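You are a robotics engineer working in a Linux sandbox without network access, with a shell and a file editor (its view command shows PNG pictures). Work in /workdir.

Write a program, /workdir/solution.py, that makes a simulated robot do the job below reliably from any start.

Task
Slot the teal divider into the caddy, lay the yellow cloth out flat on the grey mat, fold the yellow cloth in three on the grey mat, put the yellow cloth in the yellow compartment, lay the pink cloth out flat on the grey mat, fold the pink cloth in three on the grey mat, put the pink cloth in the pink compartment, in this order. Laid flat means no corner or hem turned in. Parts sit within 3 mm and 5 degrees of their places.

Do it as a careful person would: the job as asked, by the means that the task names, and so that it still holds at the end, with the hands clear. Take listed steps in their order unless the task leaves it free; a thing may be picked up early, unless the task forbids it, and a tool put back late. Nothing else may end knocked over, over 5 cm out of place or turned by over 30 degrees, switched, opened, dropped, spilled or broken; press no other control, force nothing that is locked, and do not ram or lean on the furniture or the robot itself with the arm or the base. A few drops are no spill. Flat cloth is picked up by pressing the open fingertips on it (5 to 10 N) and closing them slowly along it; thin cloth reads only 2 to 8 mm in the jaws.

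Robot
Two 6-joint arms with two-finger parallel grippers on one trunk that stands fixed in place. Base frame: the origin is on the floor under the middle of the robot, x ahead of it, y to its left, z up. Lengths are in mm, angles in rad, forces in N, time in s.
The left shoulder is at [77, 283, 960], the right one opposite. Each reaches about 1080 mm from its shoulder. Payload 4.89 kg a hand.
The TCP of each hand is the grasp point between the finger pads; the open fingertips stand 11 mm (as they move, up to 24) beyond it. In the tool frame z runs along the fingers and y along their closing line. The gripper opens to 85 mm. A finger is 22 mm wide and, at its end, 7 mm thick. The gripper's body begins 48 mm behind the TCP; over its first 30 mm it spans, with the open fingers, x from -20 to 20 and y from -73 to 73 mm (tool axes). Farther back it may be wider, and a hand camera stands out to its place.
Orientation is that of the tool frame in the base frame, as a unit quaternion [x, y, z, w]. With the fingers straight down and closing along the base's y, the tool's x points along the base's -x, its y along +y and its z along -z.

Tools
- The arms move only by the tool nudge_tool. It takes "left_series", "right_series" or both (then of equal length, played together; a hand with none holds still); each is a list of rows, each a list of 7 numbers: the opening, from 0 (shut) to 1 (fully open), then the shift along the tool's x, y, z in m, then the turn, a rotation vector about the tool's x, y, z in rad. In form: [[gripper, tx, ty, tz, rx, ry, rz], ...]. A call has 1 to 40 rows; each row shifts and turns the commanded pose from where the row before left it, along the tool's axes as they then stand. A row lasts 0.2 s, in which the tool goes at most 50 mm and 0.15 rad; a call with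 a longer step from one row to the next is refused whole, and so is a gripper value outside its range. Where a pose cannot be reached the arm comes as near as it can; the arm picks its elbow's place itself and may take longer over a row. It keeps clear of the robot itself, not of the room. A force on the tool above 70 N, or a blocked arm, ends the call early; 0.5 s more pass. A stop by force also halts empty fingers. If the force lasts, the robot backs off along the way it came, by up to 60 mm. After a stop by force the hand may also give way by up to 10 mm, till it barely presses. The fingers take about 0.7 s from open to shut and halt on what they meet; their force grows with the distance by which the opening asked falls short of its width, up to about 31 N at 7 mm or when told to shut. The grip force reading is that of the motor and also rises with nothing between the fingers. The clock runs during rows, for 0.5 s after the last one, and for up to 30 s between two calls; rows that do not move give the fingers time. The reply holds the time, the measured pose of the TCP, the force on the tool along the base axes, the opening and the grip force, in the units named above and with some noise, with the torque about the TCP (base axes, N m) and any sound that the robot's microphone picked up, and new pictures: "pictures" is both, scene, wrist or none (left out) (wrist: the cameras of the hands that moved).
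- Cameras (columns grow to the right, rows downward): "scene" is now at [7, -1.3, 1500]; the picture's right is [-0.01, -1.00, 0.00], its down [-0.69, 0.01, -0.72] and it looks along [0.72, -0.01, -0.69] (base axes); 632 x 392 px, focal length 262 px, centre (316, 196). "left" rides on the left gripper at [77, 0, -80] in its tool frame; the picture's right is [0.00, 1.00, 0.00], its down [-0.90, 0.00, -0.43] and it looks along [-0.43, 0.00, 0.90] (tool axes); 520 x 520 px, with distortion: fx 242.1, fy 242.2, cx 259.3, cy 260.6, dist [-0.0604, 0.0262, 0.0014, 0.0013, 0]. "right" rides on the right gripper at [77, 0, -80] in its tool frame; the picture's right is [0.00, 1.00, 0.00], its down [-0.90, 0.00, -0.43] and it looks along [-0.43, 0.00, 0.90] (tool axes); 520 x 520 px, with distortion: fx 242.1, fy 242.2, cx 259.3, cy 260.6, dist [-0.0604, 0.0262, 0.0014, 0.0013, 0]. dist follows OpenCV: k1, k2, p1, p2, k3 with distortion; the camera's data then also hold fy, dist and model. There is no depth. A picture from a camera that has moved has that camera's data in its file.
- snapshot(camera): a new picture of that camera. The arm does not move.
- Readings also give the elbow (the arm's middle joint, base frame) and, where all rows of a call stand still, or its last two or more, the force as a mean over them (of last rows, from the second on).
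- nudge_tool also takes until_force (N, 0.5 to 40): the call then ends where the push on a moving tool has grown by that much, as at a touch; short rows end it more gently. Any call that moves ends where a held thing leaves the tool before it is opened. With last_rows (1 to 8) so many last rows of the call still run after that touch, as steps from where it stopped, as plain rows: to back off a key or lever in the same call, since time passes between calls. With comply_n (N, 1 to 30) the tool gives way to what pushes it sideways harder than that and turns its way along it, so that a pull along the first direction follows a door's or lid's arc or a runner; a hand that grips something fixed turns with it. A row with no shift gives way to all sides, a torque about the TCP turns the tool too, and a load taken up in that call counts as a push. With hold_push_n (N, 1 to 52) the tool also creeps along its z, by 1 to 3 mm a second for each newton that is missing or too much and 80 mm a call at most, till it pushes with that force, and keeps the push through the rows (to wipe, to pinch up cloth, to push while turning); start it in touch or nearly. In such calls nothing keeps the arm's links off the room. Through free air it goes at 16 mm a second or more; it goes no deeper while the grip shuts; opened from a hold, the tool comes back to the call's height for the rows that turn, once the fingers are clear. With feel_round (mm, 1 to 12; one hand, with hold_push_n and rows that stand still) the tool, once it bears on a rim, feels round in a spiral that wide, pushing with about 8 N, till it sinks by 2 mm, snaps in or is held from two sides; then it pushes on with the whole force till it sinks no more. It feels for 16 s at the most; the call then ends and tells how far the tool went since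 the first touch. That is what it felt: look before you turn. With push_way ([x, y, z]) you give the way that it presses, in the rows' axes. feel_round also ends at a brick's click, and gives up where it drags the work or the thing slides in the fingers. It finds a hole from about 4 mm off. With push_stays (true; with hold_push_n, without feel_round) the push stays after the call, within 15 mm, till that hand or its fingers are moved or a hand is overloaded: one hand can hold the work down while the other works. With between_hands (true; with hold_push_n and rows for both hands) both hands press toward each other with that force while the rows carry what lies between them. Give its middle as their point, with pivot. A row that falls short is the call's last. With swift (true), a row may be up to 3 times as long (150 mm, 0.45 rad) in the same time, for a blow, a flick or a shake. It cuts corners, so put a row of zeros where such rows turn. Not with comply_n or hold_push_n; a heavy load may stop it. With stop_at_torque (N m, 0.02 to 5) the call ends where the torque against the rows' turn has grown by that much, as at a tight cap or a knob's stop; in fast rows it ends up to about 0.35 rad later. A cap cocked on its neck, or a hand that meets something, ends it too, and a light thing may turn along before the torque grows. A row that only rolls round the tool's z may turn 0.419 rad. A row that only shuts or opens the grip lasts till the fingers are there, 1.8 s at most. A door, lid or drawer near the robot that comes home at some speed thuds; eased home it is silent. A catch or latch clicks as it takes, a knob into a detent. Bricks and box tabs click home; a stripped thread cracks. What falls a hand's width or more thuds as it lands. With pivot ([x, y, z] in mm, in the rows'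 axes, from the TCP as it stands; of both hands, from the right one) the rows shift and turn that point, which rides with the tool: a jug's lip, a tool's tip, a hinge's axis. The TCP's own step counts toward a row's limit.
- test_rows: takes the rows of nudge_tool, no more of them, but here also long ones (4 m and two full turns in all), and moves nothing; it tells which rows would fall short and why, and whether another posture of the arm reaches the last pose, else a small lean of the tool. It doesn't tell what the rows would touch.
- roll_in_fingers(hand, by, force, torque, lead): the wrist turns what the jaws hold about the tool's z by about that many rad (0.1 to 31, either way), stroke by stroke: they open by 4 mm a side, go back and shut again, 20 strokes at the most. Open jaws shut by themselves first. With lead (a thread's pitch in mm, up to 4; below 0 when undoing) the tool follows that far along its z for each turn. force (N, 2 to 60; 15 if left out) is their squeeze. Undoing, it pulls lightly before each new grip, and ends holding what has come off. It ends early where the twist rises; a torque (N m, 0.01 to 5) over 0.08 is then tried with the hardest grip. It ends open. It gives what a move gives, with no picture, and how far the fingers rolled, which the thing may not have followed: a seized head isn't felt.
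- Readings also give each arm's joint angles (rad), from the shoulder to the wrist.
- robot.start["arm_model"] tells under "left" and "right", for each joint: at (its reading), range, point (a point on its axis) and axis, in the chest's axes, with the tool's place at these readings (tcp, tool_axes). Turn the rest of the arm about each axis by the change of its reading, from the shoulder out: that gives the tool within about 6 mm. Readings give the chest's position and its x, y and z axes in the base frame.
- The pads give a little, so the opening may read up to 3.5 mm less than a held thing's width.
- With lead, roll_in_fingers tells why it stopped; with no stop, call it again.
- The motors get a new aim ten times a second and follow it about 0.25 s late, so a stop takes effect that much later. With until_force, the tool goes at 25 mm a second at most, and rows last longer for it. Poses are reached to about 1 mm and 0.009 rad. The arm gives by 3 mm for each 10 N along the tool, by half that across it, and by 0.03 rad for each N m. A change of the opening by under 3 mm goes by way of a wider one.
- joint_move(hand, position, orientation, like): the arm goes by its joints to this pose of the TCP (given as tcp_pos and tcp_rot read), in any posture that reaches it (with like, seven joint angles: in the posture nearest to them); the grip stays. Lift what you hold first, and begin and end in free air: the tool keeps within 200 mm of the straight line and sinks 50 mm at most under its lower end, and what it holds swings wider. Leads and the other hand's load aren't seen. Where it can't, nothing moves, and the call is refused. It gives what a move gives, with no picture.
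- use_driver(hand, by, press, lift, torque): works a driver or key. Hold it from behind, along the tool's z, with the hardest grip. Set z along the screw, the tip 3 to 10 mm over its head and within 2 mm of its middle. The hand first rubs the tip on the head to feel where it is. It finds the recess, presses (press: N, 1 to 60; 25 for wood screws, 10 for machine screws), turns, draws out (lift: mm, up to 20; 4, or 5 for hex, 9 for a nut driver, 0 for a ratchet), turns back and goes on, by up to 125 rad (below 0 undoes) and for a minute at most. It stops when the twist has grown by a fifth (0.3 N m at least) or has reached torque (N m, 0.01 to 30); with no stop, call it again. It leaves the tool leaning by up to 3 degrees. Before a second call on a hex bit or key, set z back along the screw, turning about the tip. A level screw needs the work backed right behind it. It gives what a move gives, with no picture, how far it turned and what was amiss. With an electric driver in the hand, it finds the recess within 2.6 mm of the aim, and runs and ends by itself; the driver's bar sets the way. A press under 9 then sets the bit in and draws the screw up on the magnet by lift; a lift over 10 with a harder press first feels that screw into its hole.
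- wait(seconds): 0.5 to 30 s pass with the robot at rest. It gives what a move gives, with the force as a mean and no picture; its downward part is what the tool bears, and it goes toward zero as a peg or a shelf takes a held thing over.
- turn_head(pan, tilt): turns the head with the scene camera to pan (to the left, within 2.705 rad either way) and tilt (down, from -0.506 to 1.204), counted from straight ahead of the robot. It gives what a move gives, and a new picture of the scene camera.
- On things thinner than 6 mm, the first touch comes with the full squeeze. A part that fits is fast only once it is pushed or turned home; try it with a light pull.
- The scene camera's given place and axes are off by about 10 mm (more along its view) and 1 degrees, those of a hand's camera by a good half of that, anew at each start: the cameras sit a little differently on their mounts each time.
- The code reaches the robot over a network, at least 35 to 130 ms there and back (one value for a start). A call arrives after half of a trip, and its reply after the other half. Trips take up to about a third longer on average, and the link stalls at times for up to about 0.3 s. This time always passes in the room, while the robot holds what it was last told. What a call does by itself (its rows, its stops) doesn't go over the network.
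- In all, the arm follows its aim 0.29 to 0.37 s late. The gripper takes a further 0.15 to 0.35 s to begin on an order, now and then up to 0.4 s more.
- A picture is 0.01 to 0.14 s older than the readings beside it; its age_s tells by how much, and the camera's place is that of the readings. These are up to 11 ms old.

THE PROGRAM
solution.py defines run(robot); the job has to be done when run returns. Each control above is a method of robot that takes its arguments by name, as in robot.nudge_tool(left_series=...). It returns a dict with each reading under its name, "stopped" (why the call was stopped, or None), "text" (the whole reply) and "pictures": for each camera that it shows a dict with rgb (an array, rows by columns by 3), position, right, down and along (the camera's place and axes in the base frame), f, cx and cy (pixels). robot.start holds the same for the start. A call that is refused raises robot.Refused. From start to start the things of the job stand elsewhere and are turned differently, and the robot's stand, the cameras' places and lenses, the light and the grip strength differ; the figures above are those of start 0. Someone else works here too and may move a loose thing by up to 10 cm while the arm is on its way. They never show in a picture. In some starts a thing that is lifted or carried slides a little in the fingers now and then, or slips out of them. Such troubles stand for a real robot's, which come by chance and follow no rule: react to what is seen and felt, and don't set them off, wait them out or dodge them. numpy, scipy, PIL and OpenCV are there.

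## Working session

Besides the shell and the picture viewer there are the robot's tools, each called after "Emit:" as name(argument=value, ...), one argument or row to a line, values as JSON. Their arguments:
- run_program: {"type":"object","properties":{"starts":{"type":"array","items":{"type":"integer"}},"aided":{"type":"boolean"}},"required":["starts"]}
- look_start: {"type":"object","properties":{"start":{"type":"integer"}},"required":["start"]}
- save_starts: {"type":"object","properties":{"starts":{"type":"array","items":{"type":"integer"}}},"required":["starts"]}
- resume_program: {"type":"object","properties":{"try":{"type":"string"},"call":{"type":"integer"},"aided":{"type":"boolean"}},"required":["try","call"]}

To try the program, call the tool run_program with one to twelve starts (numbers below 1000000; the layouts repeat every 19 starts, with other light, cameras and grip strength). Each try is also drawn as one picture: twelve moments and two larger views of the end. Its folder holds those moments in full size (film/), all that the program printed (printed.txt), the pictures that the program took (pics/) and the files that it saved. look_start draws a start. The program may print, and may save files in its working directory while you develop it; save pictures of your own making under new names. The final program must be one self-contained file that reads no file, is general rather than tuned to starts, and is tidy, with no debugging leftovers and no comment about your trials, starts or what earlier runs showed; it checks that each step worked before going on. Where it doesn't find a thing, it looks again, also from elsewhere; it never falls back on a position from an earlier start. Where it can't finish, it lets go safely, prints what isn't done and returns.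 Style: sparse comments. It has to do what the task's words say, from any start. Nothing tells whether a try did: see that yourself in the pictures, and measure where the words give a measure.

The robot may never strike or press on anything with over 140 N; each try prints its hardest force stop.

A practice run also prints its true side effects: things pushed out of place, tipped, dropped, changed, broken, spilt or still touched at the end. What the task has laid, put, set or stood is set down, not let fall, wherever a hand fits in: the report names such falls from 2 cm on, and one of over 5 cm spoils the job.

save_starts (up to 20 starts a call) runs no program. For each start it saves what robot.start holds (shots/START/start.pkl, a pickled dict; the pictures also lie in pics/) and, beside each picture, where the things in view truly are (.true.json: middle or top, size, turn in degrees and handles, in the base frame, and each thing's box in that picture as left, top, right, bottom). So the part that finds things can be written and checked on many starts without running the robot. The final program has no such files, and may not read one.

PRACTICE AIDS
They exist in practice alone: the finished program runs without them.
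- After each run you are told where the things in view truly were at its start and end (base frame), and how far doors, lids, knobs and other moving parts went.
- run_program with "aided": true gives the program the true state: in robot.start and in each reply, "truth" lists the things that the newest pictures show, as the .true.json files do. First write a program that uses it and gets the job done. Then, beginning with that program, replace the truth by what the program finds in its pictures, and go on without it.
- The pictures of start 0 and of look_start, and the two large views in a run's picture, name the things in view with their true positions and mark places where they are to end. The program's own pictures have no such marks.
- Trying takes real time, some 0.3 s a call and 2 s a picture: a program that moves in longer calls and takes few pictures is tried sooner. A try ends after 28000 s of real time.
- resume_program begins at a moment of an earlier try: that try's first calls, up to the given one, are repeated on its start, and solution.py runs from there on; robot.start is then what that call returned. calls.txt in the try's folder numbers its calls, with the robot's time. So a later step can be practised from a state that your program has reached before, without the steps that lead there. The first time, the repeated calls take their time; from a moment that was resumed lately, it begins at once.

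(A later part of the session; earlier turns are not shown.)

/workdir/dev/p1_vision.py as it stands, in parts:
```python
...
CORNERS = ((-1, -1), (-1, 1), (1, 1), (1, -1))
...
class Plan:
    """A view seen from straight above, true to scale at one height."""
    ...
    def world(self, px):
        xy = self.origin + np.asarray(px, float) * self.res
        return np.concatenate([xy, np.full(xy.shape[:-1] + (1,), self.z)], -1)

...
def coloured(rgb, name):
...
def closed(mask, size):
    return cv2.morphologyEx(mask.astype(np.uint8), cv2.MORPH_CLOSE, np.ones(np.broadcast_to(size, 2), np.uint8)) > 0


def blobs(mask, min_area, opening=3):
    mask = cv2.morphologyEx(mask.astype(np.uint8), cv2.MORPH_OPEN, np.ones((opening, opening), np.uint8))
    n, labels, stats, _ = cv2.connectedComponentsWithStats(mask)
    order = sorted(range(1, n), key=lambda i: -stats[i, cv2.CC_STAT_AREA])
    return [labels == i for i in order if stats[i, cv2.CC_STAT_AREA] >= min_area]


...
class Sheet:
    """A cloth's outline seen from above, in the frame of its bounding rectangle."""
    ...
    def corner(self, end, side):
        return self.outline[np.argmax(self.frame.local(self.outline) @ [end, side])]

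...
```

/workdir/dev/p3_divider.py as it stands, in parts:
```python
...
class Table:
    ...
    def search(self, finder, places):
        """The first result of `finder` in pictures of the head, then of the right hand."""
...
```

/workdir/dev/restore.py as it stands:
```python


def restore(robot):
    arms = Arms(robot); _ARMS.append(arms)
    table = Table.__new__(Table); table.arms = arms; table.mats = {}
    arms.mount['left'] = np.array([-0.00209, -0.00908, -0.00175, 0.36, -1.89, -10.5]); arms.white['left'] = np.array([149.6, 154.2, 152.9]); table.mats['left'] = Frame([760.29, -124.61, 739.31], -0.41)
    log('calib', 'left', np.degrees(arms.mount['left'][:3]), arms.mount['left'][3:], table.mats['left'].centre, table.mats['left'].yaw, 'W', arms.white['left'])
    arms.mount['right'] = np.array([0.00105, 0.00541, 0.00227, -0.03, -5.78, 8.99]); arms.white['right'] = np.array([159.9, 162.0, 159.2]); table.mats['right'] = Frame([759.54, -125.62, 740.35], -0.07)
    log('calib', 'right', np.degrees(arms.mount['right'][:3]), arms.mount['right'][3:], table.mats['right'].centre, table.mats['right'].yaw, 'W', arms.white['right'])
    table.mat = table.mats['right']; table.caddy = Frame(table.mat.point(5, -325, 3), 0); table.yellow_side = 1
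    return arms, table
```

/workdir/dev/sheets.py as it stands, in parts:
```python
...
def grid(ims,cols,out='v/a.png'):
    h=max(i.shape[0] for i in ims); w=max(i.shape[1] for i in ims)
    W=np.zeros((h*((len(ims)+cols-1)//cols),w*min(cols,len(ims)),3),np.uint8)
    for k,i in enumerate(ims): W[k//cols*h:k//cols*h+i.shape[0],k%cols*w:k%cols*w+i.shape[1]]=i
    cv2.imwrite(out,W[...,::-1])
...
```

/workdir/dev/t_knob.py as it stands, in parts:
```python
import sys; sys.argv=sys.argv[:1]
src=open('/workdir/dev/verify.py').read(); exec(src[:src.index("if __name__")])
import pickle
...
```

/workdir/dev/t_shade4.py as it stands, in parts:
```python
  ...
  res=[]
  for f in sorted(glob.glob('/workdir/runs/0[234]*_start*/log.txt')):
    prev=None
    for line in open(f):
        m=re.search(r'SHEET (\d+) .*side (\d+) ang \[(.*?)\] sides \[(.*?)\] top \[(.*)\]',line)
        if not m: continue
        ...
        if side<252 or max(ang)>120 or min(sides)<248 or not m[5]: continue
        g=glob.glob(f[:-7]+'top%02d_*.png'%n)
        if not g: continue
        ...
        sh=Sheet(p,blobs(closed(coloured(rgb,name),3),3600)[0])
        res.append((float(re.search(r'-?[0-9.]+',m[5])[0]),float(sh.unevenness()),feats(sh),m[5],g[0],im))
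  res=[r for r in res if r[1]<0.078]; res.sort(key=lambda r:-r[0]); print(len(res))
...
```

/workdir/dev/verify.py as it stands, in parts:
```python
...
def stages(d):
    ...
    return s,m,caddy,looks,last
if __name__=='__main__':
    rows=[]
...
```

View /workdir/v/a.png

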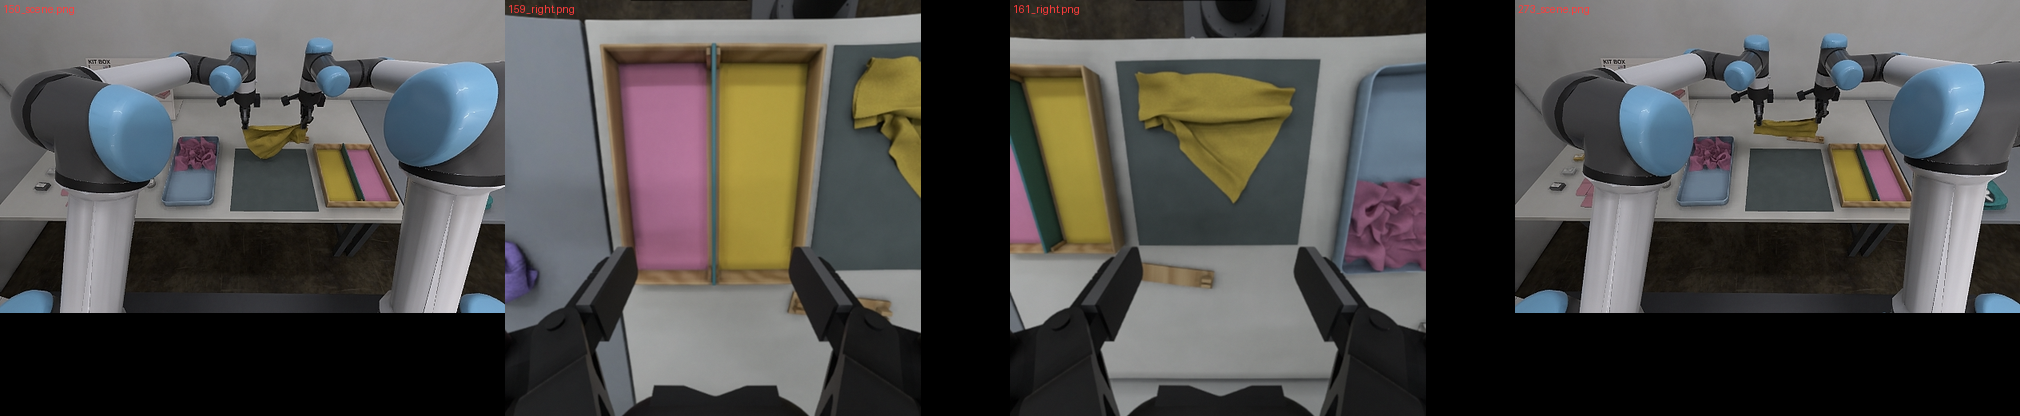

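```bash
cd /workdir; grep SHEET runs/039_start59/log.txt | cut -c1-170 | head -6
cat > dev/t_shade6.py <<'EOF'
import sys,glob,re,pickle,os
src=open('/workdir/dev/verify.py').read(); exec(src[:src.index("if __name__")])
items=[]
for f in sorted(glob.glob('/workdir/runs/0[234]*_start*/log.txt')):
    for line in open(f):
        m=re.search(r'SHEET (\d+) .*side (\d+) ang \[(.*?)\] sides \[(.*?)\] top \[(.*)\]',line)
        if not m: continue
        n,side=int(m[1]),int(m[2]); ang=eval(m[3]); sides=[float(x) for x in m[4].split()]
        if side<249 or min(sides)<240 or not m[5]: continue
        g=glob.glob(f[:-7]+'top%02d_*.png'%n)
        if not g: continue
        name=g[0].split('_')[-1][:-4]
        im=cv2.imread(g[0]); rgb=np.ascontiguousarray(im[::-1,::-1,::-1].transpose(1,0,2)).astype(np.float32)/215
        p=Plan.__new__(Plan); p.origin=np.zeros(2); p.res=1.; p.z=743; k=rgb.shape[0]; p.grid=p.world(np.stack(np.meshgrid(np.arange(k),np.arange(k)),-1)); p.rgb=rgb
        sh=Sheet(p,blobs(closed(coloured(rgb,name),3),3600)[0])
        ok=side>=253 and max(ang)<=118 and min(sides)>=249
        inner=ndimage.binary_erosion(sh.mask,iterations=4); w=inner.astype(np.float32); shade=np.log(rgb.max(-1)+0.02)*w
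        fine,coarse=(cv2.GaussianBlur(shade,(0,0),s)[inner]/cv2.GaussianBlur(w,(0,0),s)[inner] for s in (2.5,8)); r=fine-coarse
        D=[np.linalg.norm(p.grid[inner]-sh.corner(*c),axis=1) for c in CORNERS]
        items.append((f.split('/')[-2],n,ok,float(re.search(r'-?[0-9.]+',m[5])[0]),abs(r).max(),*[max(r[d<R].std() for d in D) for R in (35,50)]))
A=np.array([i[3:] for i in items if i[2]]); np.set_printoptions(precision=4,suppress=True)
print(len(A)); print(np.percentile(A[A[:,0]<=8],[50,90,95,99],axis=0))
for col,edges in ((1,(0,.05,.06,.07,.08,.1,1)),(2,(0,.014,.016,.018,.02,.023,1)),(3,(0,.014,.016,.018,.02,.023,1))):
    print('col',col,[(a,int(k.sum()),np.percentile(A[k,0],[50,100]).tolist()) for a,b in zip(edges,edges[1:]) for k in [(A[:,col]>=a)&(A[:,col]<b)] if k.any()])
by={(i[0],i[1]):i for i in items}
for i in items:
    if i[6]>0.022 and (i[0],i[1]+2) in by: j=by[i[0],i[1]+2]; print(i[0],i[1],'top',i[3],'->',j[3],'corner %.3f -> %.3f'%(i[6],j[6]),end=' | ')
print()
for d in sorted(glob.glob('/workdir/runs/042_start*')):
    s,m,caddy,looks,last=stages(d); out=[]
    for name,L in looks.items():
        sh=L[-2][2]; inner=ndimage.binary_erosion(sh.mask,iterations=4); w=inner.astype(np.float32); shade=np.log(sh.plan.rgb.max(-1)+0.02)*w
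        fine,coarse=(cv2.GaussianBlur(shade,(0,0),s)[inner]/cv2.GaussianBlur(w,(0,0),s)[inner] for s in (2.5,8)); r=fine-coarse
        D=[np.linalg.norm(sh.plan.grid[inner]-sh.corner(*c),axis=1) for c in CORNERS]
        out.append(np.array([abs(r).max(),*[max(r[d<R].std() for d in D) for R in (35,50)]]))
    print(s,*out)
EOF
python3 dev/t_shade6.py
```

```text
 122.4 SHEET 1 [-43. 325.] -5 size [193. 187.] side 172 ang [131, 85, 90, 85] sides [162. 174. 157. 185.] top [(46.0, [6, 3, 2, 2])]
 163.0 SHEET 2 [ 20. -14.] 0 size [251. 264.] side 244 ang [94, 90, 90, 107] sides [240. 259. 224. 241.] top [(15.0, [2, 1, 3, 12])]
 180.2 SHEET 3 [-23.  -4.] 0 size [264. 266.] side 254 ang [94, 90, 90, 98] sides [254. 258. 253. 250.] top [(14.0, [1, 1, 2, 4])]
 213.3 SHEET 4 [61. -3.] -2 size [100. 268.] side 154 ang [111, 99, 125, 98] sides [ 88. 256.  86. 255.] top [(19.0, [3, 2, 15, 5])]
 254.6 SHEET 6 [-93.  -8.] -35 size [214. 243.] side 178 ang [111, 76, 93, 115] sides [ 83. 251. 213. 206.] top [(35.0, [2, 3, 4, 3])]
 301.5 SHEET 7 [-45.  -2.] 2 size [247. 264.] side 242 ang [98, 95, 90, 115] sides [238. 248. 234. 247.] top [(13.0, [3, 1, 2, 5])]
302
[[5.     0.0432 0.0116 0.0123]
 [7.     0.0568 0.0171 0.0175]
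 [8.     0.0617 0.0189 0.0188]
 [8.     0.0744 0.0213 0.0207]]
col 1 [(0, 198, [5.0, 16.0]), (0.05, 62, [6.0, 12.0]), (0.06, 18, [7.0, 14.0]), (0.07, 7, [9.0, 11.0]), (0.08, 5, [12.0, 20.0]), (0.1, 12, [13.5, 19.0])]
col 2 [(0, 200, [5.0, 20.0]), (0.014, 38, [6.0, 16.0]), (0.016, 26, [6.0, 12.0]), (0.018, 14, [6.0, 9.0]), (0.02, 15, [8.0, 15.0]), (0.023, 9, [14.0, 19.0])]
col 3 [(0, 190, [5.0, 14.0]), (0.014, 48, [6.0, 16.0]), (0.016, 25, [6.0, 12.0]), (0.018, 22, [6.5, 20.0]), (0.02, 8, [8.0, 12.0]), (0.023, 9, [14.0, 19.0])]
020_start23 9 top 17.0 -> 5.0 corner 0.027 -> 0.011 | 020_start23 16 top 15.0 -> 5.0 corner 0.030 -> 0.013 | 021_start43 8 top 19.0 -> 11.0 corner 0.050 -> 0.019 | 021_start43 9 top 17.0 -> 9.0 corner 0.034 -> 0.013 | 021_start44 4 top 12.0 -> 6.0 corner 0.040 -> 0.014 | 021_start50 23 top 15.0 -> 14.0 corner 0.024 -> 0.021 | 021_start50 26 top 15.0 -> 5.0 corner 0.032 -> 0.015 | 021_start52 4 top 9.0 -> 6.0 corner 0.024 -> 0.013 | 023_start58 2 top 12.0 -> 4.0 corner 0.025 -> 0.014 | 023_start70 21 top 17.0 -> 4.0 corner 0.041 -> 0.008 | 023_start71 3 top 19.0 -> 7.0 corner 0.047 -> 0.013 | 023_start74 3 top 15.0 -> 4.0 corner 0.027 -> 0.016 | 031_start100 3 top 14.0 -> 8.0 corner 0.045 -> 0.011 | 031_start100 4 top 9.0 -> 4.0 corner 0.030 -> 0.011 | 031_start104 4 top 12.0 -> 5.0 corner 0.032 -> 0.010 | 031_start104 8 top 8.0 -> 5.0 corner 0.024 -> 0.011 | 031_start110 3 top 19.0 -> 4.0 corner 0.041 -> 0.012 | 031_start97 18 top 15.0 -> 12.0 corner 0.023 -> 0.020 | 031_start97 51 top 13.0 -> 13.0 corner 0.036 -> 0.034 | 031_start97 53 top 13.0 -> 14.0 corner 0.034 -> 0.034 | 031_start97 55 top 14.0 -> 15.0 corner 0.034 -> 0.036 | 031_start97 56 top 15.0 -> 14.0 corner 0.039 -> 0.037 | 031_start97 57 top 15.0 -> 14.0 corner 0.036 -> 0.035 | 031_start97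 59 top 14.0 -> 12.0 corner 0.035 -> 0.034 | 031_start97 79 top 9.0 -> 9.0 corner 0.023 -> 0.014 | 033_start102 15 top 12.0 -> 12.0 corner 0.022 -> 0.022 | 033_start50 3 top 18.0 -> 10.0 corner 0.026 -> 0.015 | 033_start50 26 top 13.0 -> 6.0 corner 0.027 -> 0.019 | 033_start50 33 top 8.0 -> 6.0 corner 0.035 -> 0.019 | 033_start58 15 top 11.0 -> 5.0 corner 0.027 -> 0.017 | 033_start71 4 top 15.0 -> 6.0 corner 0.028 -> 0.014 | 033_start71 18 top 13.0 -> 7.0 corner 0.035 -> 0.015 | 033_start74 8 top 8.0 -> 5.0 corner 0.025 -> 0.019 | 033_start95 27 top 13.0 -> 5.0 corner 0.042 -> 0.014 | 033_start97 12 top 7.0 -> 6.0 corner 0.023 -> 0.019 | 033_start97 13 top 11.0 -> 11.0 corner 0.023 -> 0.021 | 033_start97 16 top 9.0 -> 6.0 corner 0.026 -> 0.016 | 033_start97 22 top 15.0 -> 12.0 corner 0.051 -> 0.018 | 033_start97 23 top 11.0 -> 8.0 corner 0.022 -> 0.014 | 033_start99 4 top 12.0 -> 8.0 corner 0.023 -> 0.013 | 033_start99 12 top 11.0 -> 7.0 corner 0.024 -> 0.017 | 033_start99 17 top 10.0 -> 12.0 corner 0.038 -> 0.039 | 034_start115 3 top 17.0 -> 5.0 corner 0.042 -> 0.009 | 034_start116 3 top 11.0 -> 6.0 corner 0.030 -> 0.012 | 034_start118 3 top 18.0 -> 5.0 corner 0.044 -> 0.013 | 034_start122 3 top 20.0 -> 6.0 corner 0.054 -> 0.013 | 034_start122 10 top 17.0 -> 4.0 corner 0.031 -> 0.010 | 034_start126 5 top 23.0 -> 23.0 corner 0.028 -> 0.030 | 034_start126 7 top 23.0 -> 21.0 corner 0.030 -> 0.019 | 034_start127 3 top 11.0 -> 7.0 corner 0.028 -> 0.010 | 034_start127 16 top 13.0 -> 12.0 corner 0.025 -> 0.015 | 035_start150 3 top 14.0 -> 5.0 corner 0.043 -> 0.010 | 037_start128 2 top 11.0 -> 4.0 corner 0.032 -> 0.010 | 037_start135 3 top 8.0 -> 5.0 corner 0.024 -> 0.015 | 037_start192 5 top 15.0 -> 10.0 corner 0.046 -> 0.016 | 039_start135 3 top 11.0 -> 8.0 corner 0.022 -> 0.015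 | 039_start192 3 top 15.0 -> 4.0 corner 0.036 -> 0.013 | 039_start59 8 top 10.0 -> 8.0 corner 0.029 -> 0.020 | 039_start59 9 top 9.0 -> 8.0 corner 0.027 -> 0.019 | 040_start154 4 top 17.0 -> 4.0 corner 0.023 -> 0.012 | 040_start192 8 top 9.0 -> 8.0 corner 0.036 -> 0.013 | 040_start40 3 top 8.0 -> 4.0 corner 0.028 -> 0.014 | 
319603 [0.0423 0.0182 0.0159] [0.0362 0.0083 0.0101]
327569 [0.049  0.0109 0.0108] [0.0357 0.0062 0.0078]
455935 [0.0306 0.0072 0.0093] [0.034  0.008  0.0089]
45600 [0.0374 0.0059 0.0079] [0.042  0.0074 0.0073]
589290 [0.0411 0.0118 0.0117] [0.0322 0.0095 0.0084]
669486 [0.0498 0.0088 0.016 ] [0.0432 0.0079 0.0096]
785126 [0.0666 0.032  0.0257] [0.0311 0.0065 0.0097]
817606 [0.051  0.011  0.0119] [0.0507 0.0107 0.0105]
821407 [0.0483 0.0095 0.0149] [0.0436 0.0106 0.013 ]
869244 [0.043  0.0146 0.014 ] [0.0471 0.0177 0.0194]
930807 [0.0658 0.0305 0.0228] [0.0689 0.0073 0.0127]
933157 [0.0515 0.0125 0.0152] [0.041  0.0111 0.0099]
```

```bash
cd /workdir && ls -la && md5sum solution.py dev/final_042.py && wc -l solution.py dev/*.py && cat build.sh dev/final.py
```

```text
total 124
drwxr-xr-x   9 agent agent  4096 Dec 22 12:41 .
drwxr-xr-x  22 root  root   4096 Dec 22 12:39 ..
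drwxr-xr-x   2 agent agent  4096 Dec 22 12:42 __pycache__
-rwxr-xr-x   1 agent agent   321 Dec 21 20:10 build.sh
drwxr-xr-x   2 agent agent  4096 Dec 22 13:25 dev
drwxr-xr-x   2 agent agent  4096 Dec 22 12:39 pics
drwxr-xr-x 247 agent agent 12288 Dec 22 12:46 runs
drwxr-xr-x 101 agent agent  4096 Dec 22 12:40 shots
-rw-r--r--   1 agent agent 76837 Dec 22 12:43 solution.py
drwxr-xr-x   3 agent agent  4096 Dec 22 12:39 start0
drwxr-xr-x   2 agent agent  4096 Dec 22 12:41 v
43393347a72092f816184fee00f8ada3  solution.py
43393347a72092f816184fee00f8ada3  dev/final_042.py
  1589 solution.py
    89 dev/base.py
     8 dev/caddies.py
    31 dev/cam.py
    34 dev/caps.py
    10 dev/crop.py
    88 dev/dbg.py
     0 dev/e0.py
    16 dev/e1.py
    34 dev/e10.py
    46 dev/e11.py
    14 dev/e12.py
    27 dev/e13.py
    28 dev/e14.py
    16 dev/e15.py
    17 dev/e16.py
    13 dev/e17.py
    18 dev/e18.py
    14 dev/e19.py
    29 dev/e2.py
    26 dev/e20.py
     9 dev/e21.py
    29 dev/e22.py
   117 dev/e23.py
    36 dev/e24.py
    11 dev/e25.py
    25 dev/e26.py
    28 dev/e27.py
    16 dev/e3.py
    27 dev/e4.py
    21 dev/e5.py
    12 dev/e6.py
     9 dev/e7.py
     9 dev/e8.py
    36 dev/e9.py
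    15 dev/final.py
  1581 dev/final_041.py
  1589 dev/final_042.py
    15 dev/kinds.py
   143 dev/lab.py
    59 dev/mock.py
    13 dev/mont.py
    24 dev/off.py
   164 dev/old_p4.py
   415 dev/p1_vision.py
   221 dev/p2_motion.py
   290 dev/p3_021.py
   313 dev/p3_023.py
   410 dev/p3_035.py
   426 dev/p3_divider.py
   317 dev/p4_020.py
   419 dev/p4_021.py
   448 dev/p4_023.py
   514 dev/p4_031.py
   535 dev/p4_033.py
   553 dev/p4_035.py
   570 dev/p4_cloth.py
    12 dev/resheet.py
    11 dev/restore.py
    18 dev/resume.py
    19 dev/sheets.py
    19 dev/sum.py
    13 dev/t2.py
    15 dev/t3.py
    16 dev/t4.py
    22 dev/t_board.py
    39 dev/t_col.py
    29 dev/t_corner.py
    19 dev/t_dent.py
    29 dev/t_edge.py
    22 dev/t_flat.py
    28 dev/t_in.py
    18 dev/t_knob.py
     8 dev/t_lean.py
     6 dev/t_pierce.py
    13 dev/t_shade.py
    25 dev/t_shade2.py
    26 dev/t_shade3.py
    35 dev/t_shade4.py
     6 dev/t_shade5.py
    36 dev/t_shade6.py
    16 dev/tops.py
    40 dev/verify.py
 12106 total
#!/bin/bash
cd /workdir; R=""; if [ -n "$2" ]; then python3 dev/resume.py $2; R=dev/restore.py; fi
L=""; grep -q "Lab(" dev/$1.py && L=dev/lab.py
cat dev/p1_vision.py dev/p2_motion.py dev/p3_divider.py dev/p4_cloth.py dev/dbg.py $R $L dev/$1.py > solution.py; python3 -m py_compile solution.py && wc -l solution.py; date
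# builds the tidy solution.py from the dev parts, leaving out the logging statements
import ast
src = ''.join(open(f'/workdir/dev/{p}.py').read() for p in ('p1_vision', 'p2_motion', 'p3_divider', 'p4_cloth'))
def is_dbg(s):
    if isinstance(s, ast.Expr) and isinstance(s.value, ast.Call):
        return ast.unparse(s.value.func) in ('log', 'show', 'curtain', 'picture', '_ARMS.append')
    return isinstance(s, ast.If) and not s.orelse and all(map(is_dbg, s.body))
drop = set()
for n in ast.walk(ast.parse(src)):
    if isinstance(n, ast.stmt) and is_dbg(n):
        drop |= set(range(n.lineno, n.end_lineno + 1))
out = ''.join(l for i, l in enumerate(src.splitlines(True), 1) if i not in drop)
compile(out, 'solution.py', 'exec')
open('/workdir/solution.py', 'w').write(out)
print(len(out.splitlines()), 'lines; longest', max(map(len, out.splitlines())))
```

```bash
cd /workdir && cat dev/p1_vision.py
```

```text
"""Slots the divider into the caddy, then lays out, folds and stores the two cloths."""
import copy

import cv2
import numpy as np
from scipy import ndimage
from scipy.optimize import least_squares
from scipy.spatial.transform import Rotation as Rot

HANDS = ('left', 'right')
UP = np.array([0.0, 0.0, 1.0])
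TABLE_GUESS = 740.0
MAT_SIDE = 328.0
CLOTH = 260.0
BOARD = np.array([298.0, 5.0, 45.0])
CORNERS = ((-1, -1), (-1, 1), (1, 1), (1, -1))


class Failed(Exception):
    pass


class Slipped(Exception):
    pass


def unit(v):
    return np.asarray(v, float) / np.linalg.norm(v)


def heading(deg):
    return np.array([np.cos(np.radians(deg)), np.sin(np.radians(deg)), 0.0])


def bearing(v):
    return float(np.degrees(np.arctan2(v[1], v[0])))


def wrap(deg, period=360.0):
    return (deg + period / 2) % period - period / 2


def at(p, z):
    return np.array([p[0], p[1], z], float)


def left_of(v):
    return np.array([-v[1], v[0], 0.0])


# ---------------------------------------------------------------- pictures

class View:
    """A picture with its camera's pose, corrected by the mount error (turn, shift)."""

    def __init__(self, pic, mount=(0,) * 6, white=(1, 1, 1)):
        self.rgb = np.asarray(pic['rgb'], np.float32) / np.asarray(white, np.float32)
        self.given = Rot.from_matrix(np.array([pic['right'], pic['down'], pic['along']], float).T)
        self.given_pos = np.array(pic['position'], float)
        self.K = np.array([[pic['f'], 0, pic['cx']], [0, pic.get('fy', pic['f']), pic['cy']], [0, 0, 1.0]])
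        self.dist = np.array(pic['dist'], float) if pic.get('dist') is not None else np.zeros(5)
        self.remount(mount)

    def remount(self, mount):
        mount = np.array(mount, float)
        self.R = (self.given * Rot.from_rotvec(mount[:3])).as_matrix()
        self.pos = self.given_pos + self.given.apply(mount[3:])

    def project(self, pts):
        c = (np.asarray(pts, float) - self.pos) @ self.R
        z = np.maximum(c[..., 2], 1e-3)
        x, y = np.clip(c[..., 0] / z, -3, 3), np.clip(c[..., 1] / z, -3, 3)
        k1, k2, p1, p2, k3 = self.dist
        r2 = x * x + y * y
        s = 1 + r2 * (k1 + r2 * (k2 + r2 * k3))
        u = x * s + 2 * p1 * x * y + p2 * (r2 + 2 * x * x)
        v = y * s + p1 * (r2 + 2 * y * y) + 2 * p2 * x * y
        return np.stack([self.K[0, 0] * u + self.K[0, 2], self.K[1, 1] * v + self.K[1, 2]], -1)

    def rays(self, pts):
        return (np.asarray(pts, float) - self.pos) @ self.R

    def hit(self, rays, z):
        d = rays @ self.R.T
        return self.pos + d * ((z - self.pos[2]) / d[:, 2:])

    def sample(self, pts):
        uv = self.project(pts).astype(np.float32)
        return cv2.remap(self.rgb, uv[..., 0], uv[..., 1], cv2.INTER_LINEAR)


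class Plan:
    """A view seen from straight above, true to scale at one height."""

    def __init__(self, view, centre, half, z, res=1.0):
        self.origin, self.res, self.z = np.asarray(centre[:2], float) - half, res, z
        n = (2 * np.broadcast_to(half, 2) / res).astype(int)
        self.grid = self.world(np.stack(np.meshgrid(np.arange(n[0]), np.arange(n[1])), -1))
        self.rgb = view.sample(self.grid)

    def world(self, px):
        xy = self.origin + np.asarray(px, float) * self.res
        return np.concatenate([xy, np.full(xy.shape[:-1] + (1,), self.z)], -1)

    def rectangle(self, mask):
        """Centre, long side, short side and bearing of the long side."""
        c, (a, b), deg = cv2.minAreaRect(cv2.findNonZero(mask.astype(np.uint8)))
        if a < b:
            a, b, deg = b, a, deg + 90
        return self.world(c), (a + 1) * self.res, (b + 1) * self.res, wrap(deg, 180)


def tones(rgb):
    """Log red/green, log blue/green and brightness, relative to the table's white."""
    r, g, b = np.moveaxis(rgb + 0.012, -1, 0)
    return np.log(r / g), np.log(b / g), rgb.max(-1)


def coloured(rgb, name):
    red, blue, level = tones(rgb)
    if name == 'yellow':
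        return (blue < -0.45) & (red < 0.1 - 0.18 * blue) & (red > -0.1) & (level > 0.12)
    if name == 'pink':
        return (red > 0.24) & (blue > 0.08) & (blue < red) & (level > 0.12)
    if name == 'teal':
        return (red < -0.3) & (abs(blue) < 0.21) & (level > 0.12)
    if name == 'wood':
        return (red > 0.09) & (blue < -0.15) & (level > 0.12)
    if name == 'mat':
        return (abs(red + 0.13) < 0.09) & (abs(blue - 0.02) < 0.08) & (level > 0.2) & (level < 0.68)
    raise ValueError(name)


def closed(mask, size):
    return cv2.morphologyEx(mask.astype(np.uint8), cv2.MORPH_CLOSE, np.ones(np.broadcast_to(size, 2), np.uint8)) > 0


def blobs(mask, min_area, opening=3):
    mask = cv2.morphologyEx(mask.astype(np.uint8), cv2.MORPH_OPEN, np.ones((opening, opening), np.uint8))
    n, labels, stats, _ = cv2.connectedComponentsWithStats(mask)
    order = sorted(range(1, n), key=lambda i: -stats[i, cv2.CC_STAT_AREA])
    return [labels == i for i in order if stats[i, cv2.CC_STAT_AREA] >= min_area]


def table_white(rgb):
    """The table's colour: the commonest hue among the bright places."""
    px = rgb.reshape(-1, 3)
    px = px[px.min(1) >= np.percentile(px.min(1), 70)]
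    hues = np.stack(tones(px)[:2], -1)
    counts, edges = np.histogramdd(hues, [np.arange(-1.5, 1.5, 0.02)] * 2)
    peak = np.unravel_index(ndimage.gaussian_filter(counts, 1.5).argmax(), counts.shape)
    alike = (abs(hues - edges[0][list(peak)] - 0.01) < 0.2).all(1)
    px = px[alike] if alike.any() else px
    level = px.mean(1)
    return np.maximum(np.median(px[level >= np.percentile(level, 50)], 0), 1.0)


def edge_points(view, a, b, outward, reach, feature, inside, outside, count=60):
    """Points of the edge near the line a-b, where `feature` falls most steeply outward."""
    s = np.arange(-reach - 4, reach + 4.01, 0.25)
    base = np.linspace(a, b, count)
    rgb = view.sample(base[:, None] + s[None, :, None] * outward)
    fall = -ndimage.gaussian_filter1d(feature(rgb), 2.5, axis=1, order=1)
    fall[:, :16] = fall[:, -16:] = 0
    is_in, is_out = inside(rgb), outside(rgb)
    found = []
    for i, k in enumerate(fall.argmax(1)):
        if 16 < k < len(s) - 17 and is_in[i, k - 14] and is_out[i, k + 14]:
            w = np.maximum(fall[i, k - 10:k + 11] - 0.35 * fall[i, k], 0)
            found.append(base[i] + outward * (w @ s[k - 10:k + 11]) / w.sum())
    return np.array(found).reshape(-1, 3)


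class Frame:
    """A level frame on the table: u points roughly ahead, v to its left."""

    def __init__(self, centre, yaw):
        self.centre, self.yaw = np.array(centre, float), float(yaw)
        self.u = heading(yaw)
        self.v = left_of(self.u)
        self.z = self.centre[2]

    def point(self, u, v, z=0.0):
        return self.centre + u * self.u + v * self.v + z * UP

    def local(self, p):
        d = np.asarray(p, float) - self.centre
        return np.stack([d @ self.u, d @ self.v], -1)

    def toward(self, other, t):
        return Frame(self.centre + t * (other.centre - self.centre), self.yaw + t * (other.yaw - self.yaw))


def rough_mat(view):
    plan = Plan(view, (750, 0), np.array([450, 600]), TABLE_GUESS, 3.0)
    rgb = cv2.blur(plan.rgb, (3, 3)) / table_white(plan.rgb)
    best = None
    for blob in blobs(coloured(rgb, 'mat'), 0.5 * (MAT_SIDE / 3) ** 2, 7):
        centre, long, short, yaw = plan.rectangle(blob)
        miss = abs(long - MAT_SIDE) + abs(short - MAT_SIDE)
        if miss < 80 and (best is None or miss < best[0]):
            best = miss, Frame(centre, wrap(yaw, 90))


def mat_edges(view, mat, reach):
    def bare(rgb):
        red, blue, level = tones(rgb)
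        return (level > 0.5) & (abs(red) < 0.12) & (abs(blue) < 0.12)

    edges = []
    for k in range(4):
        out = heading(mat.yaw + 90 * k)
        mid, run = mat.centre + out * MAT_SIDE / 2, left_of(out) * (MAT_SIDE / 2 - 20)
        edges.append(view.rays(edge_points(view, mid - run, mid + run, out, reach,
                                           lambda rgb: -rgb[..., 1], lambda rgb: coloured(rgb, 'mat'), bare)))
    return edges


def fit_mount(views, mat):
    """The camera's mount error and the mat's pose from the mat's edges in several views."""
    x = np.r_[np.zeros(6), mat.centre, mat.yaw, MAT_SIDE]
    start = x.copy()
    spread = np.r_[[0.02] * 3, [8.0] * 3, [50.0] * 4, 4.0]
    for reach in (30, 12, 5):
        edges = [mat_edges(v, Frame(x[6:9], x[9]), reach) for v in views]

        def misfit(x):
            r = [(x - start) / spread]
            for view, sides in zip(views, edges):
                view.remount(x[:6])
                for k, rays in enumerate(sides):
                    r.append(((view.hit(rays, x[8]) - x[6:9]) @ heading(x[9] + 90 * k) - x[10] / 2) / 0.4)
            return np.concatenate(r)

        fit = least_squares(misfit, x, loss='soft_l1', x_scale=np.r_[[0.005] * 3, [1.0] * 6, 0.3, 1.0])
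        x = fit.x
        r = misfit(x)[len(x):] * 0.4
    good = (len(r) > 100 * len(views) and np.median(abs(r)) < 0.6 and abs(x[10] - MAT_SIDE) < 5
            and all(sum(len(sides[k]) for sides in edges) > 50 for k in range(4)))
    return (x[:6], Frame(x[6:9], x[9])) if good else None


def rough_caddy(view, near):
    """The caddy's frame at its floor and the side (+1 left, -1 right) of the yellow compartment."""
    plan = Plan(view, near, np.array([400, 650]), near[2] + 3, 2.5)
    floors = {}
    for name in ('yellow', 'pink'):
        found = [plan.rectangle(b) for b in blobs(closed(coloured(plan.rgb, name), 13), 2000, 5)]
        floors[name] = [r for r in found if 200 < r[1] < 340 and 70 < r[2] < 145]
    for y in floors['yellow']:
        for p in floors['pink']:
            if 100 < np.linalg.norm(y[0] - p[0]) < 165 and abs(wrap(y[3] - p[3], 180)) < 12:
                frame = Frame((y[0] + p[0]) / 2, y[3] + wrap(p[3] - y[3], 180) / 2)
                return frame, np.sign((y[0] - p[0]) @ frame.v)
    return None


def floor_edges(view, caddy, name, side, reach):
    """Points of a compartment floor's inner edge, near end and far end."""
    channel = 1 if name == 'yellow' else 2
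    tests = (lambda rgb: rgb[..., channel], lambda rgb: coloured(rgb, name), lambda rgb: rgb.max(-1) > 0.1)
    inner = edge_points(view, caddy.point(-125, 7 * side), caddy.point(125, 7 * side), -side * caddy.v, reach, *tests)
    return [inner] + [edge_points(view, caddy.point(150 * end, 20 * side), caddy.point(150 * end, 100 * side),
                                  end * caddy.u, reach, *tests, 20) for end in (-1, 1)]


def fit_caddy(view, caddy, yellow_side, least_ends=1):
    """Refines the caddy's frame on the inner edges and the ends of its two coloured floors."""
    for reach in (10, 3):
        lines = [(pts, axis, sign) for name, side in (('yellow', yellow_side), ('pink', -yellow_side))
                 for pts, axis, sign in zip(floor_edges(view, caddy, name, side, reach), (1, 0, 0), (side, -1, 1))
                 if len(pts) >= 8]
        long_edges = sum(axis for _, axis, _ in lines)
        if long_edges < 2 or len(lines) - long_edges < least_ends:
            return None

        def misfit(x):
            frame = Frame(at(x, caddy.z), x[2])
            return np.concatenate([[0.3 * (x[3] - 149), 0.01 * caddy.local(frame.centre)[0]]]
                                  + [frame.local(pts)[:, axis] * sign - x[3 + axis] for pts, axis, sign in lines])

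        fit = least_squares(misfit, np.r_[caddy.centre[:2], caddy.yaw, 149, 8], loss='cauchy', f_scale=0.4)
        caddy = Frame(at(fit.x, caddy.z), fit.x[2])
    log('  fit_caddy', fit.x, np.median(abs(fit.fun)), [len(l[0]) for l in lines])
    return caddy if np.median(abs(fit.fun)) < 0.5 and abs(fit.x[3] - 149) < 6 and abs(fit.x[4] - 8.5) < 2 else None


def rough_board(view, near, z, radius):
    plan = Plan(view, near, radius, z, 1.5)
    for blob in blobs(closed(coloured(plan.rgb, 'teal'), 25), 300, 2):
        centre, long, short, yaw = plan.rectangle(blob)
        if 220 < long < 380 and short < 0.4 * long:
            return Frame(centre, yaw)
    return None


def board_ends(view, centre, along, up):
    """The ends of the board's middle line, taken to lie in the plane given by a point and two axes."""
    s, t = np.meshgrid(np.arange(-260.0, 260), np.arange(-70.0, 70))
    rgb = view.sample(centre + s[..., None] * along + t[..., None] * up)
    for blob in blobs(closed(coloured(rgb, 'teal'), (3, 81)), 6000, 7):
        (s0, t0), (long, short), deg = cv2.minAreaRect(np.c_[s[blob], t[blob]].astype(np.float32))
        if long < short:
            long, short, deg = short, long, deg + 90
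        if abs(long - BOARD[0]) < 30 and short < 85:
            break
    else:
        return None
    cos, sin, _ = heading(wrap(deg, 180))
    centre, along, up = centre + s0 * along + t0 * up, cos * along + sin * up, cos * up - sin * along
    colour = np.median(rgb[blob], 0)
    tests = (lambda px: -np.linalg.norm(px - colour, axis=-1), lambda px: px[..., 1] > 0.1, lambda px: tones(px)[0] > -0.35)
    ends, rims = [], []
    for sign in (-1, 1):
        end, rim = centre + sign * along * long / 2, centre + sign * up * short / 2
        ends.append((edge_points(view, end - 12 * up, end + 12 * up, sign * along, 8, *tests, 12) - centre) @ along)
        rims.append([(edge_points(view, rim + k * 100 * along, rim + k * 136 * along, sign * up, 10, *tests, 12) - centre) @ up
                     for k in (-1, 1)])
    if min(map(len, ends + rims[0] + rims[1])) < 4:
        return None
    s = np.array([np.median(e) for e in ends])
    t = np.array([(np.median(low) + np.median(high)) / 2 for low, high in zip(*rims)])
    t = t.mean() + (t[1] - t[0]) * s / 236
    return centre + s[:, None] * along + t[:, None] * up


def standing_board(view, board):
    """Refines the frame of the upright board, seen from its side."""
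    for _ in range(2):
        ends = board_ends(view, board.centre, board.u, UP)
        if ends is None:
            return None
        a, b = view.hit(view.rays(ends), board.z)
        board = Frame((a + b) / 2, bearing(b - a))
    log('  standing', board.centre, board.yaw, np.linalg.norm(b - a))
    return board if abs(np.linalg.norm(b - a) - BOARD[0]) < 12 else None


def board_top(view, caddy):
    """Heights of the slotted board's upper edge over the caddy's floor, near both ends."""
    tops = [edge_points(view, caddy.point(70 * end, 0, BOARD[2]), caddy.point(125 * end, 0, BOARD[2]), UP, 16,
                        lambda rgb: -tones(rgb)[0], lambda rgb: tones(rgb)[0] < -0.3, lambda rgb: tones(rgb)[0] > -0.3, 20)
            for end in (-1, 1)]
    return np.array([np.median(top[:, 2]) - caddy.z for top in tops]) if min(map(len, tops)) > 4 else None


class Sheet:
    """A cloth's outline seen from above, in the frame of its bounding rectangle."""

    def __init__(self, plan, mask):
        self.plan, self.mask = plan, ndimage.binary_fill_holes(mask)
        centre, long, short, yaw = plan.rectangle(self.mask)
        self.frame = Frame(centre, wrap(yaw, 90))
        self.size = np.array([long, short] if abs(yaw) < 45 else [short, long])
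        self.area = self.mask.sum() * plan.res ** 2
        self.middle = plan.grid[self.mask].mean(0)
        contours, _ = cv2.findContours(self.mask.astype(np.uint8), cv2.RETR_EXTERNAL, cv2.CHAIN_APPROX_NONE)
        self.outline = plan.world(max(contours, key=len)[:, 0])

    def turned(self, yaw):
        """The same outline, with its ends and sides counted along another bearing."""
        sheet = copy.copy(self)
        sheet.frame = Frame(self.frame.centre, yaw)
        sheet.size = np.ptp(sheet.frame.local(self.outline), axis=0)
        return sheet

    def covers(self, pts):
        px = (np.asarray(pts)[..., :2] - self.plan.origin) / self.plan.res
        return ndimage.map_coordinates(self.mask.astype(np.float32), [px[..., 1], px[..., 0]], order=1)

    def corner(self, end, side):
        return self.outline[np.argmax(self.frame.local(self.outline) @ [end, side])]

    def squareness(self, end, side):
        """How well the outline at this corner matches a right angle: 1 for a true, flat corner."""
        s, t = np.meshgrid(np.arange(-12, 45.0), np.arange(-12, 45.0))
        inside, best = (s > -1) & (t > -1), 0
        for turn in range(-24, 25, 4):
            u = heading(self.frame.yaw + turn)
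            seen = self.covers(self.corner(end, side) - s[..., None] * end * u - t[..., None] * side * left_of(u))
            best = max(best, 1 - abs(seen - inside).sum() / inside.sum())
        return best

    def corner_angle(self, end, side):
        """The outline's angle close to the corner, in degrees; a turned-in corner is blunt."""
        ring = np.array([heading(deg) for deg in range(0, 360, 3)])
        return 360 * self.covers(self.corner(end, side) + 14 * ring).mean()

    def unevenness(self):
        """The strongest local shading within the outline, which marks a ridge or a puckered corner."""
        inner = ndimage.binary_erosion(self.mask, iterations=4).astype(np.float32)
        shade = np.log(self.plan.rgb.max(-1) + 0.02) * inner
        fine, coarse = (cv2.GaussianBlur(shade, (0, 0), s) / (cv2.GaussianBlur(inner, (0, 0), s) + 1e-6) for s in (1.5, 6))
        return (abs(fine - coarse) * inner).max()

    def sides(self):
        corners = np.array([self.corner(*c) for c in CORNERS])
        return np.linalg.norm(corners - np.roll(corners, 1, 0), axis=1)

    def edge_length(self, end):
        return np.linalg.norm(self.corner(end, 1) - self.corner(end, -1))


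def find_sheet(view, name, near, half, z, caddy=None, res=1.0):
    """The largest patch of the cloth's colour near a place, leaving out the caddy."""
    plan = Plan(view, near, half, z, res)
    mask = coloured(cv2.blur(plan.rgb, (2, 2)) if res > 1 else plan.rgb, name)
    if caddy is not None:
        mask &= ~(abs(caddy.local(plan.grid)) < [160, 135]).all(-1)
    for blob in blobs(closed(mask, 3), 60 ** 2 / res ** 2):
        sheet = Sheet(plan, blob)
        if sheet.size.max() < 1.5 * CLOTH:
            return sheet
    return None
```

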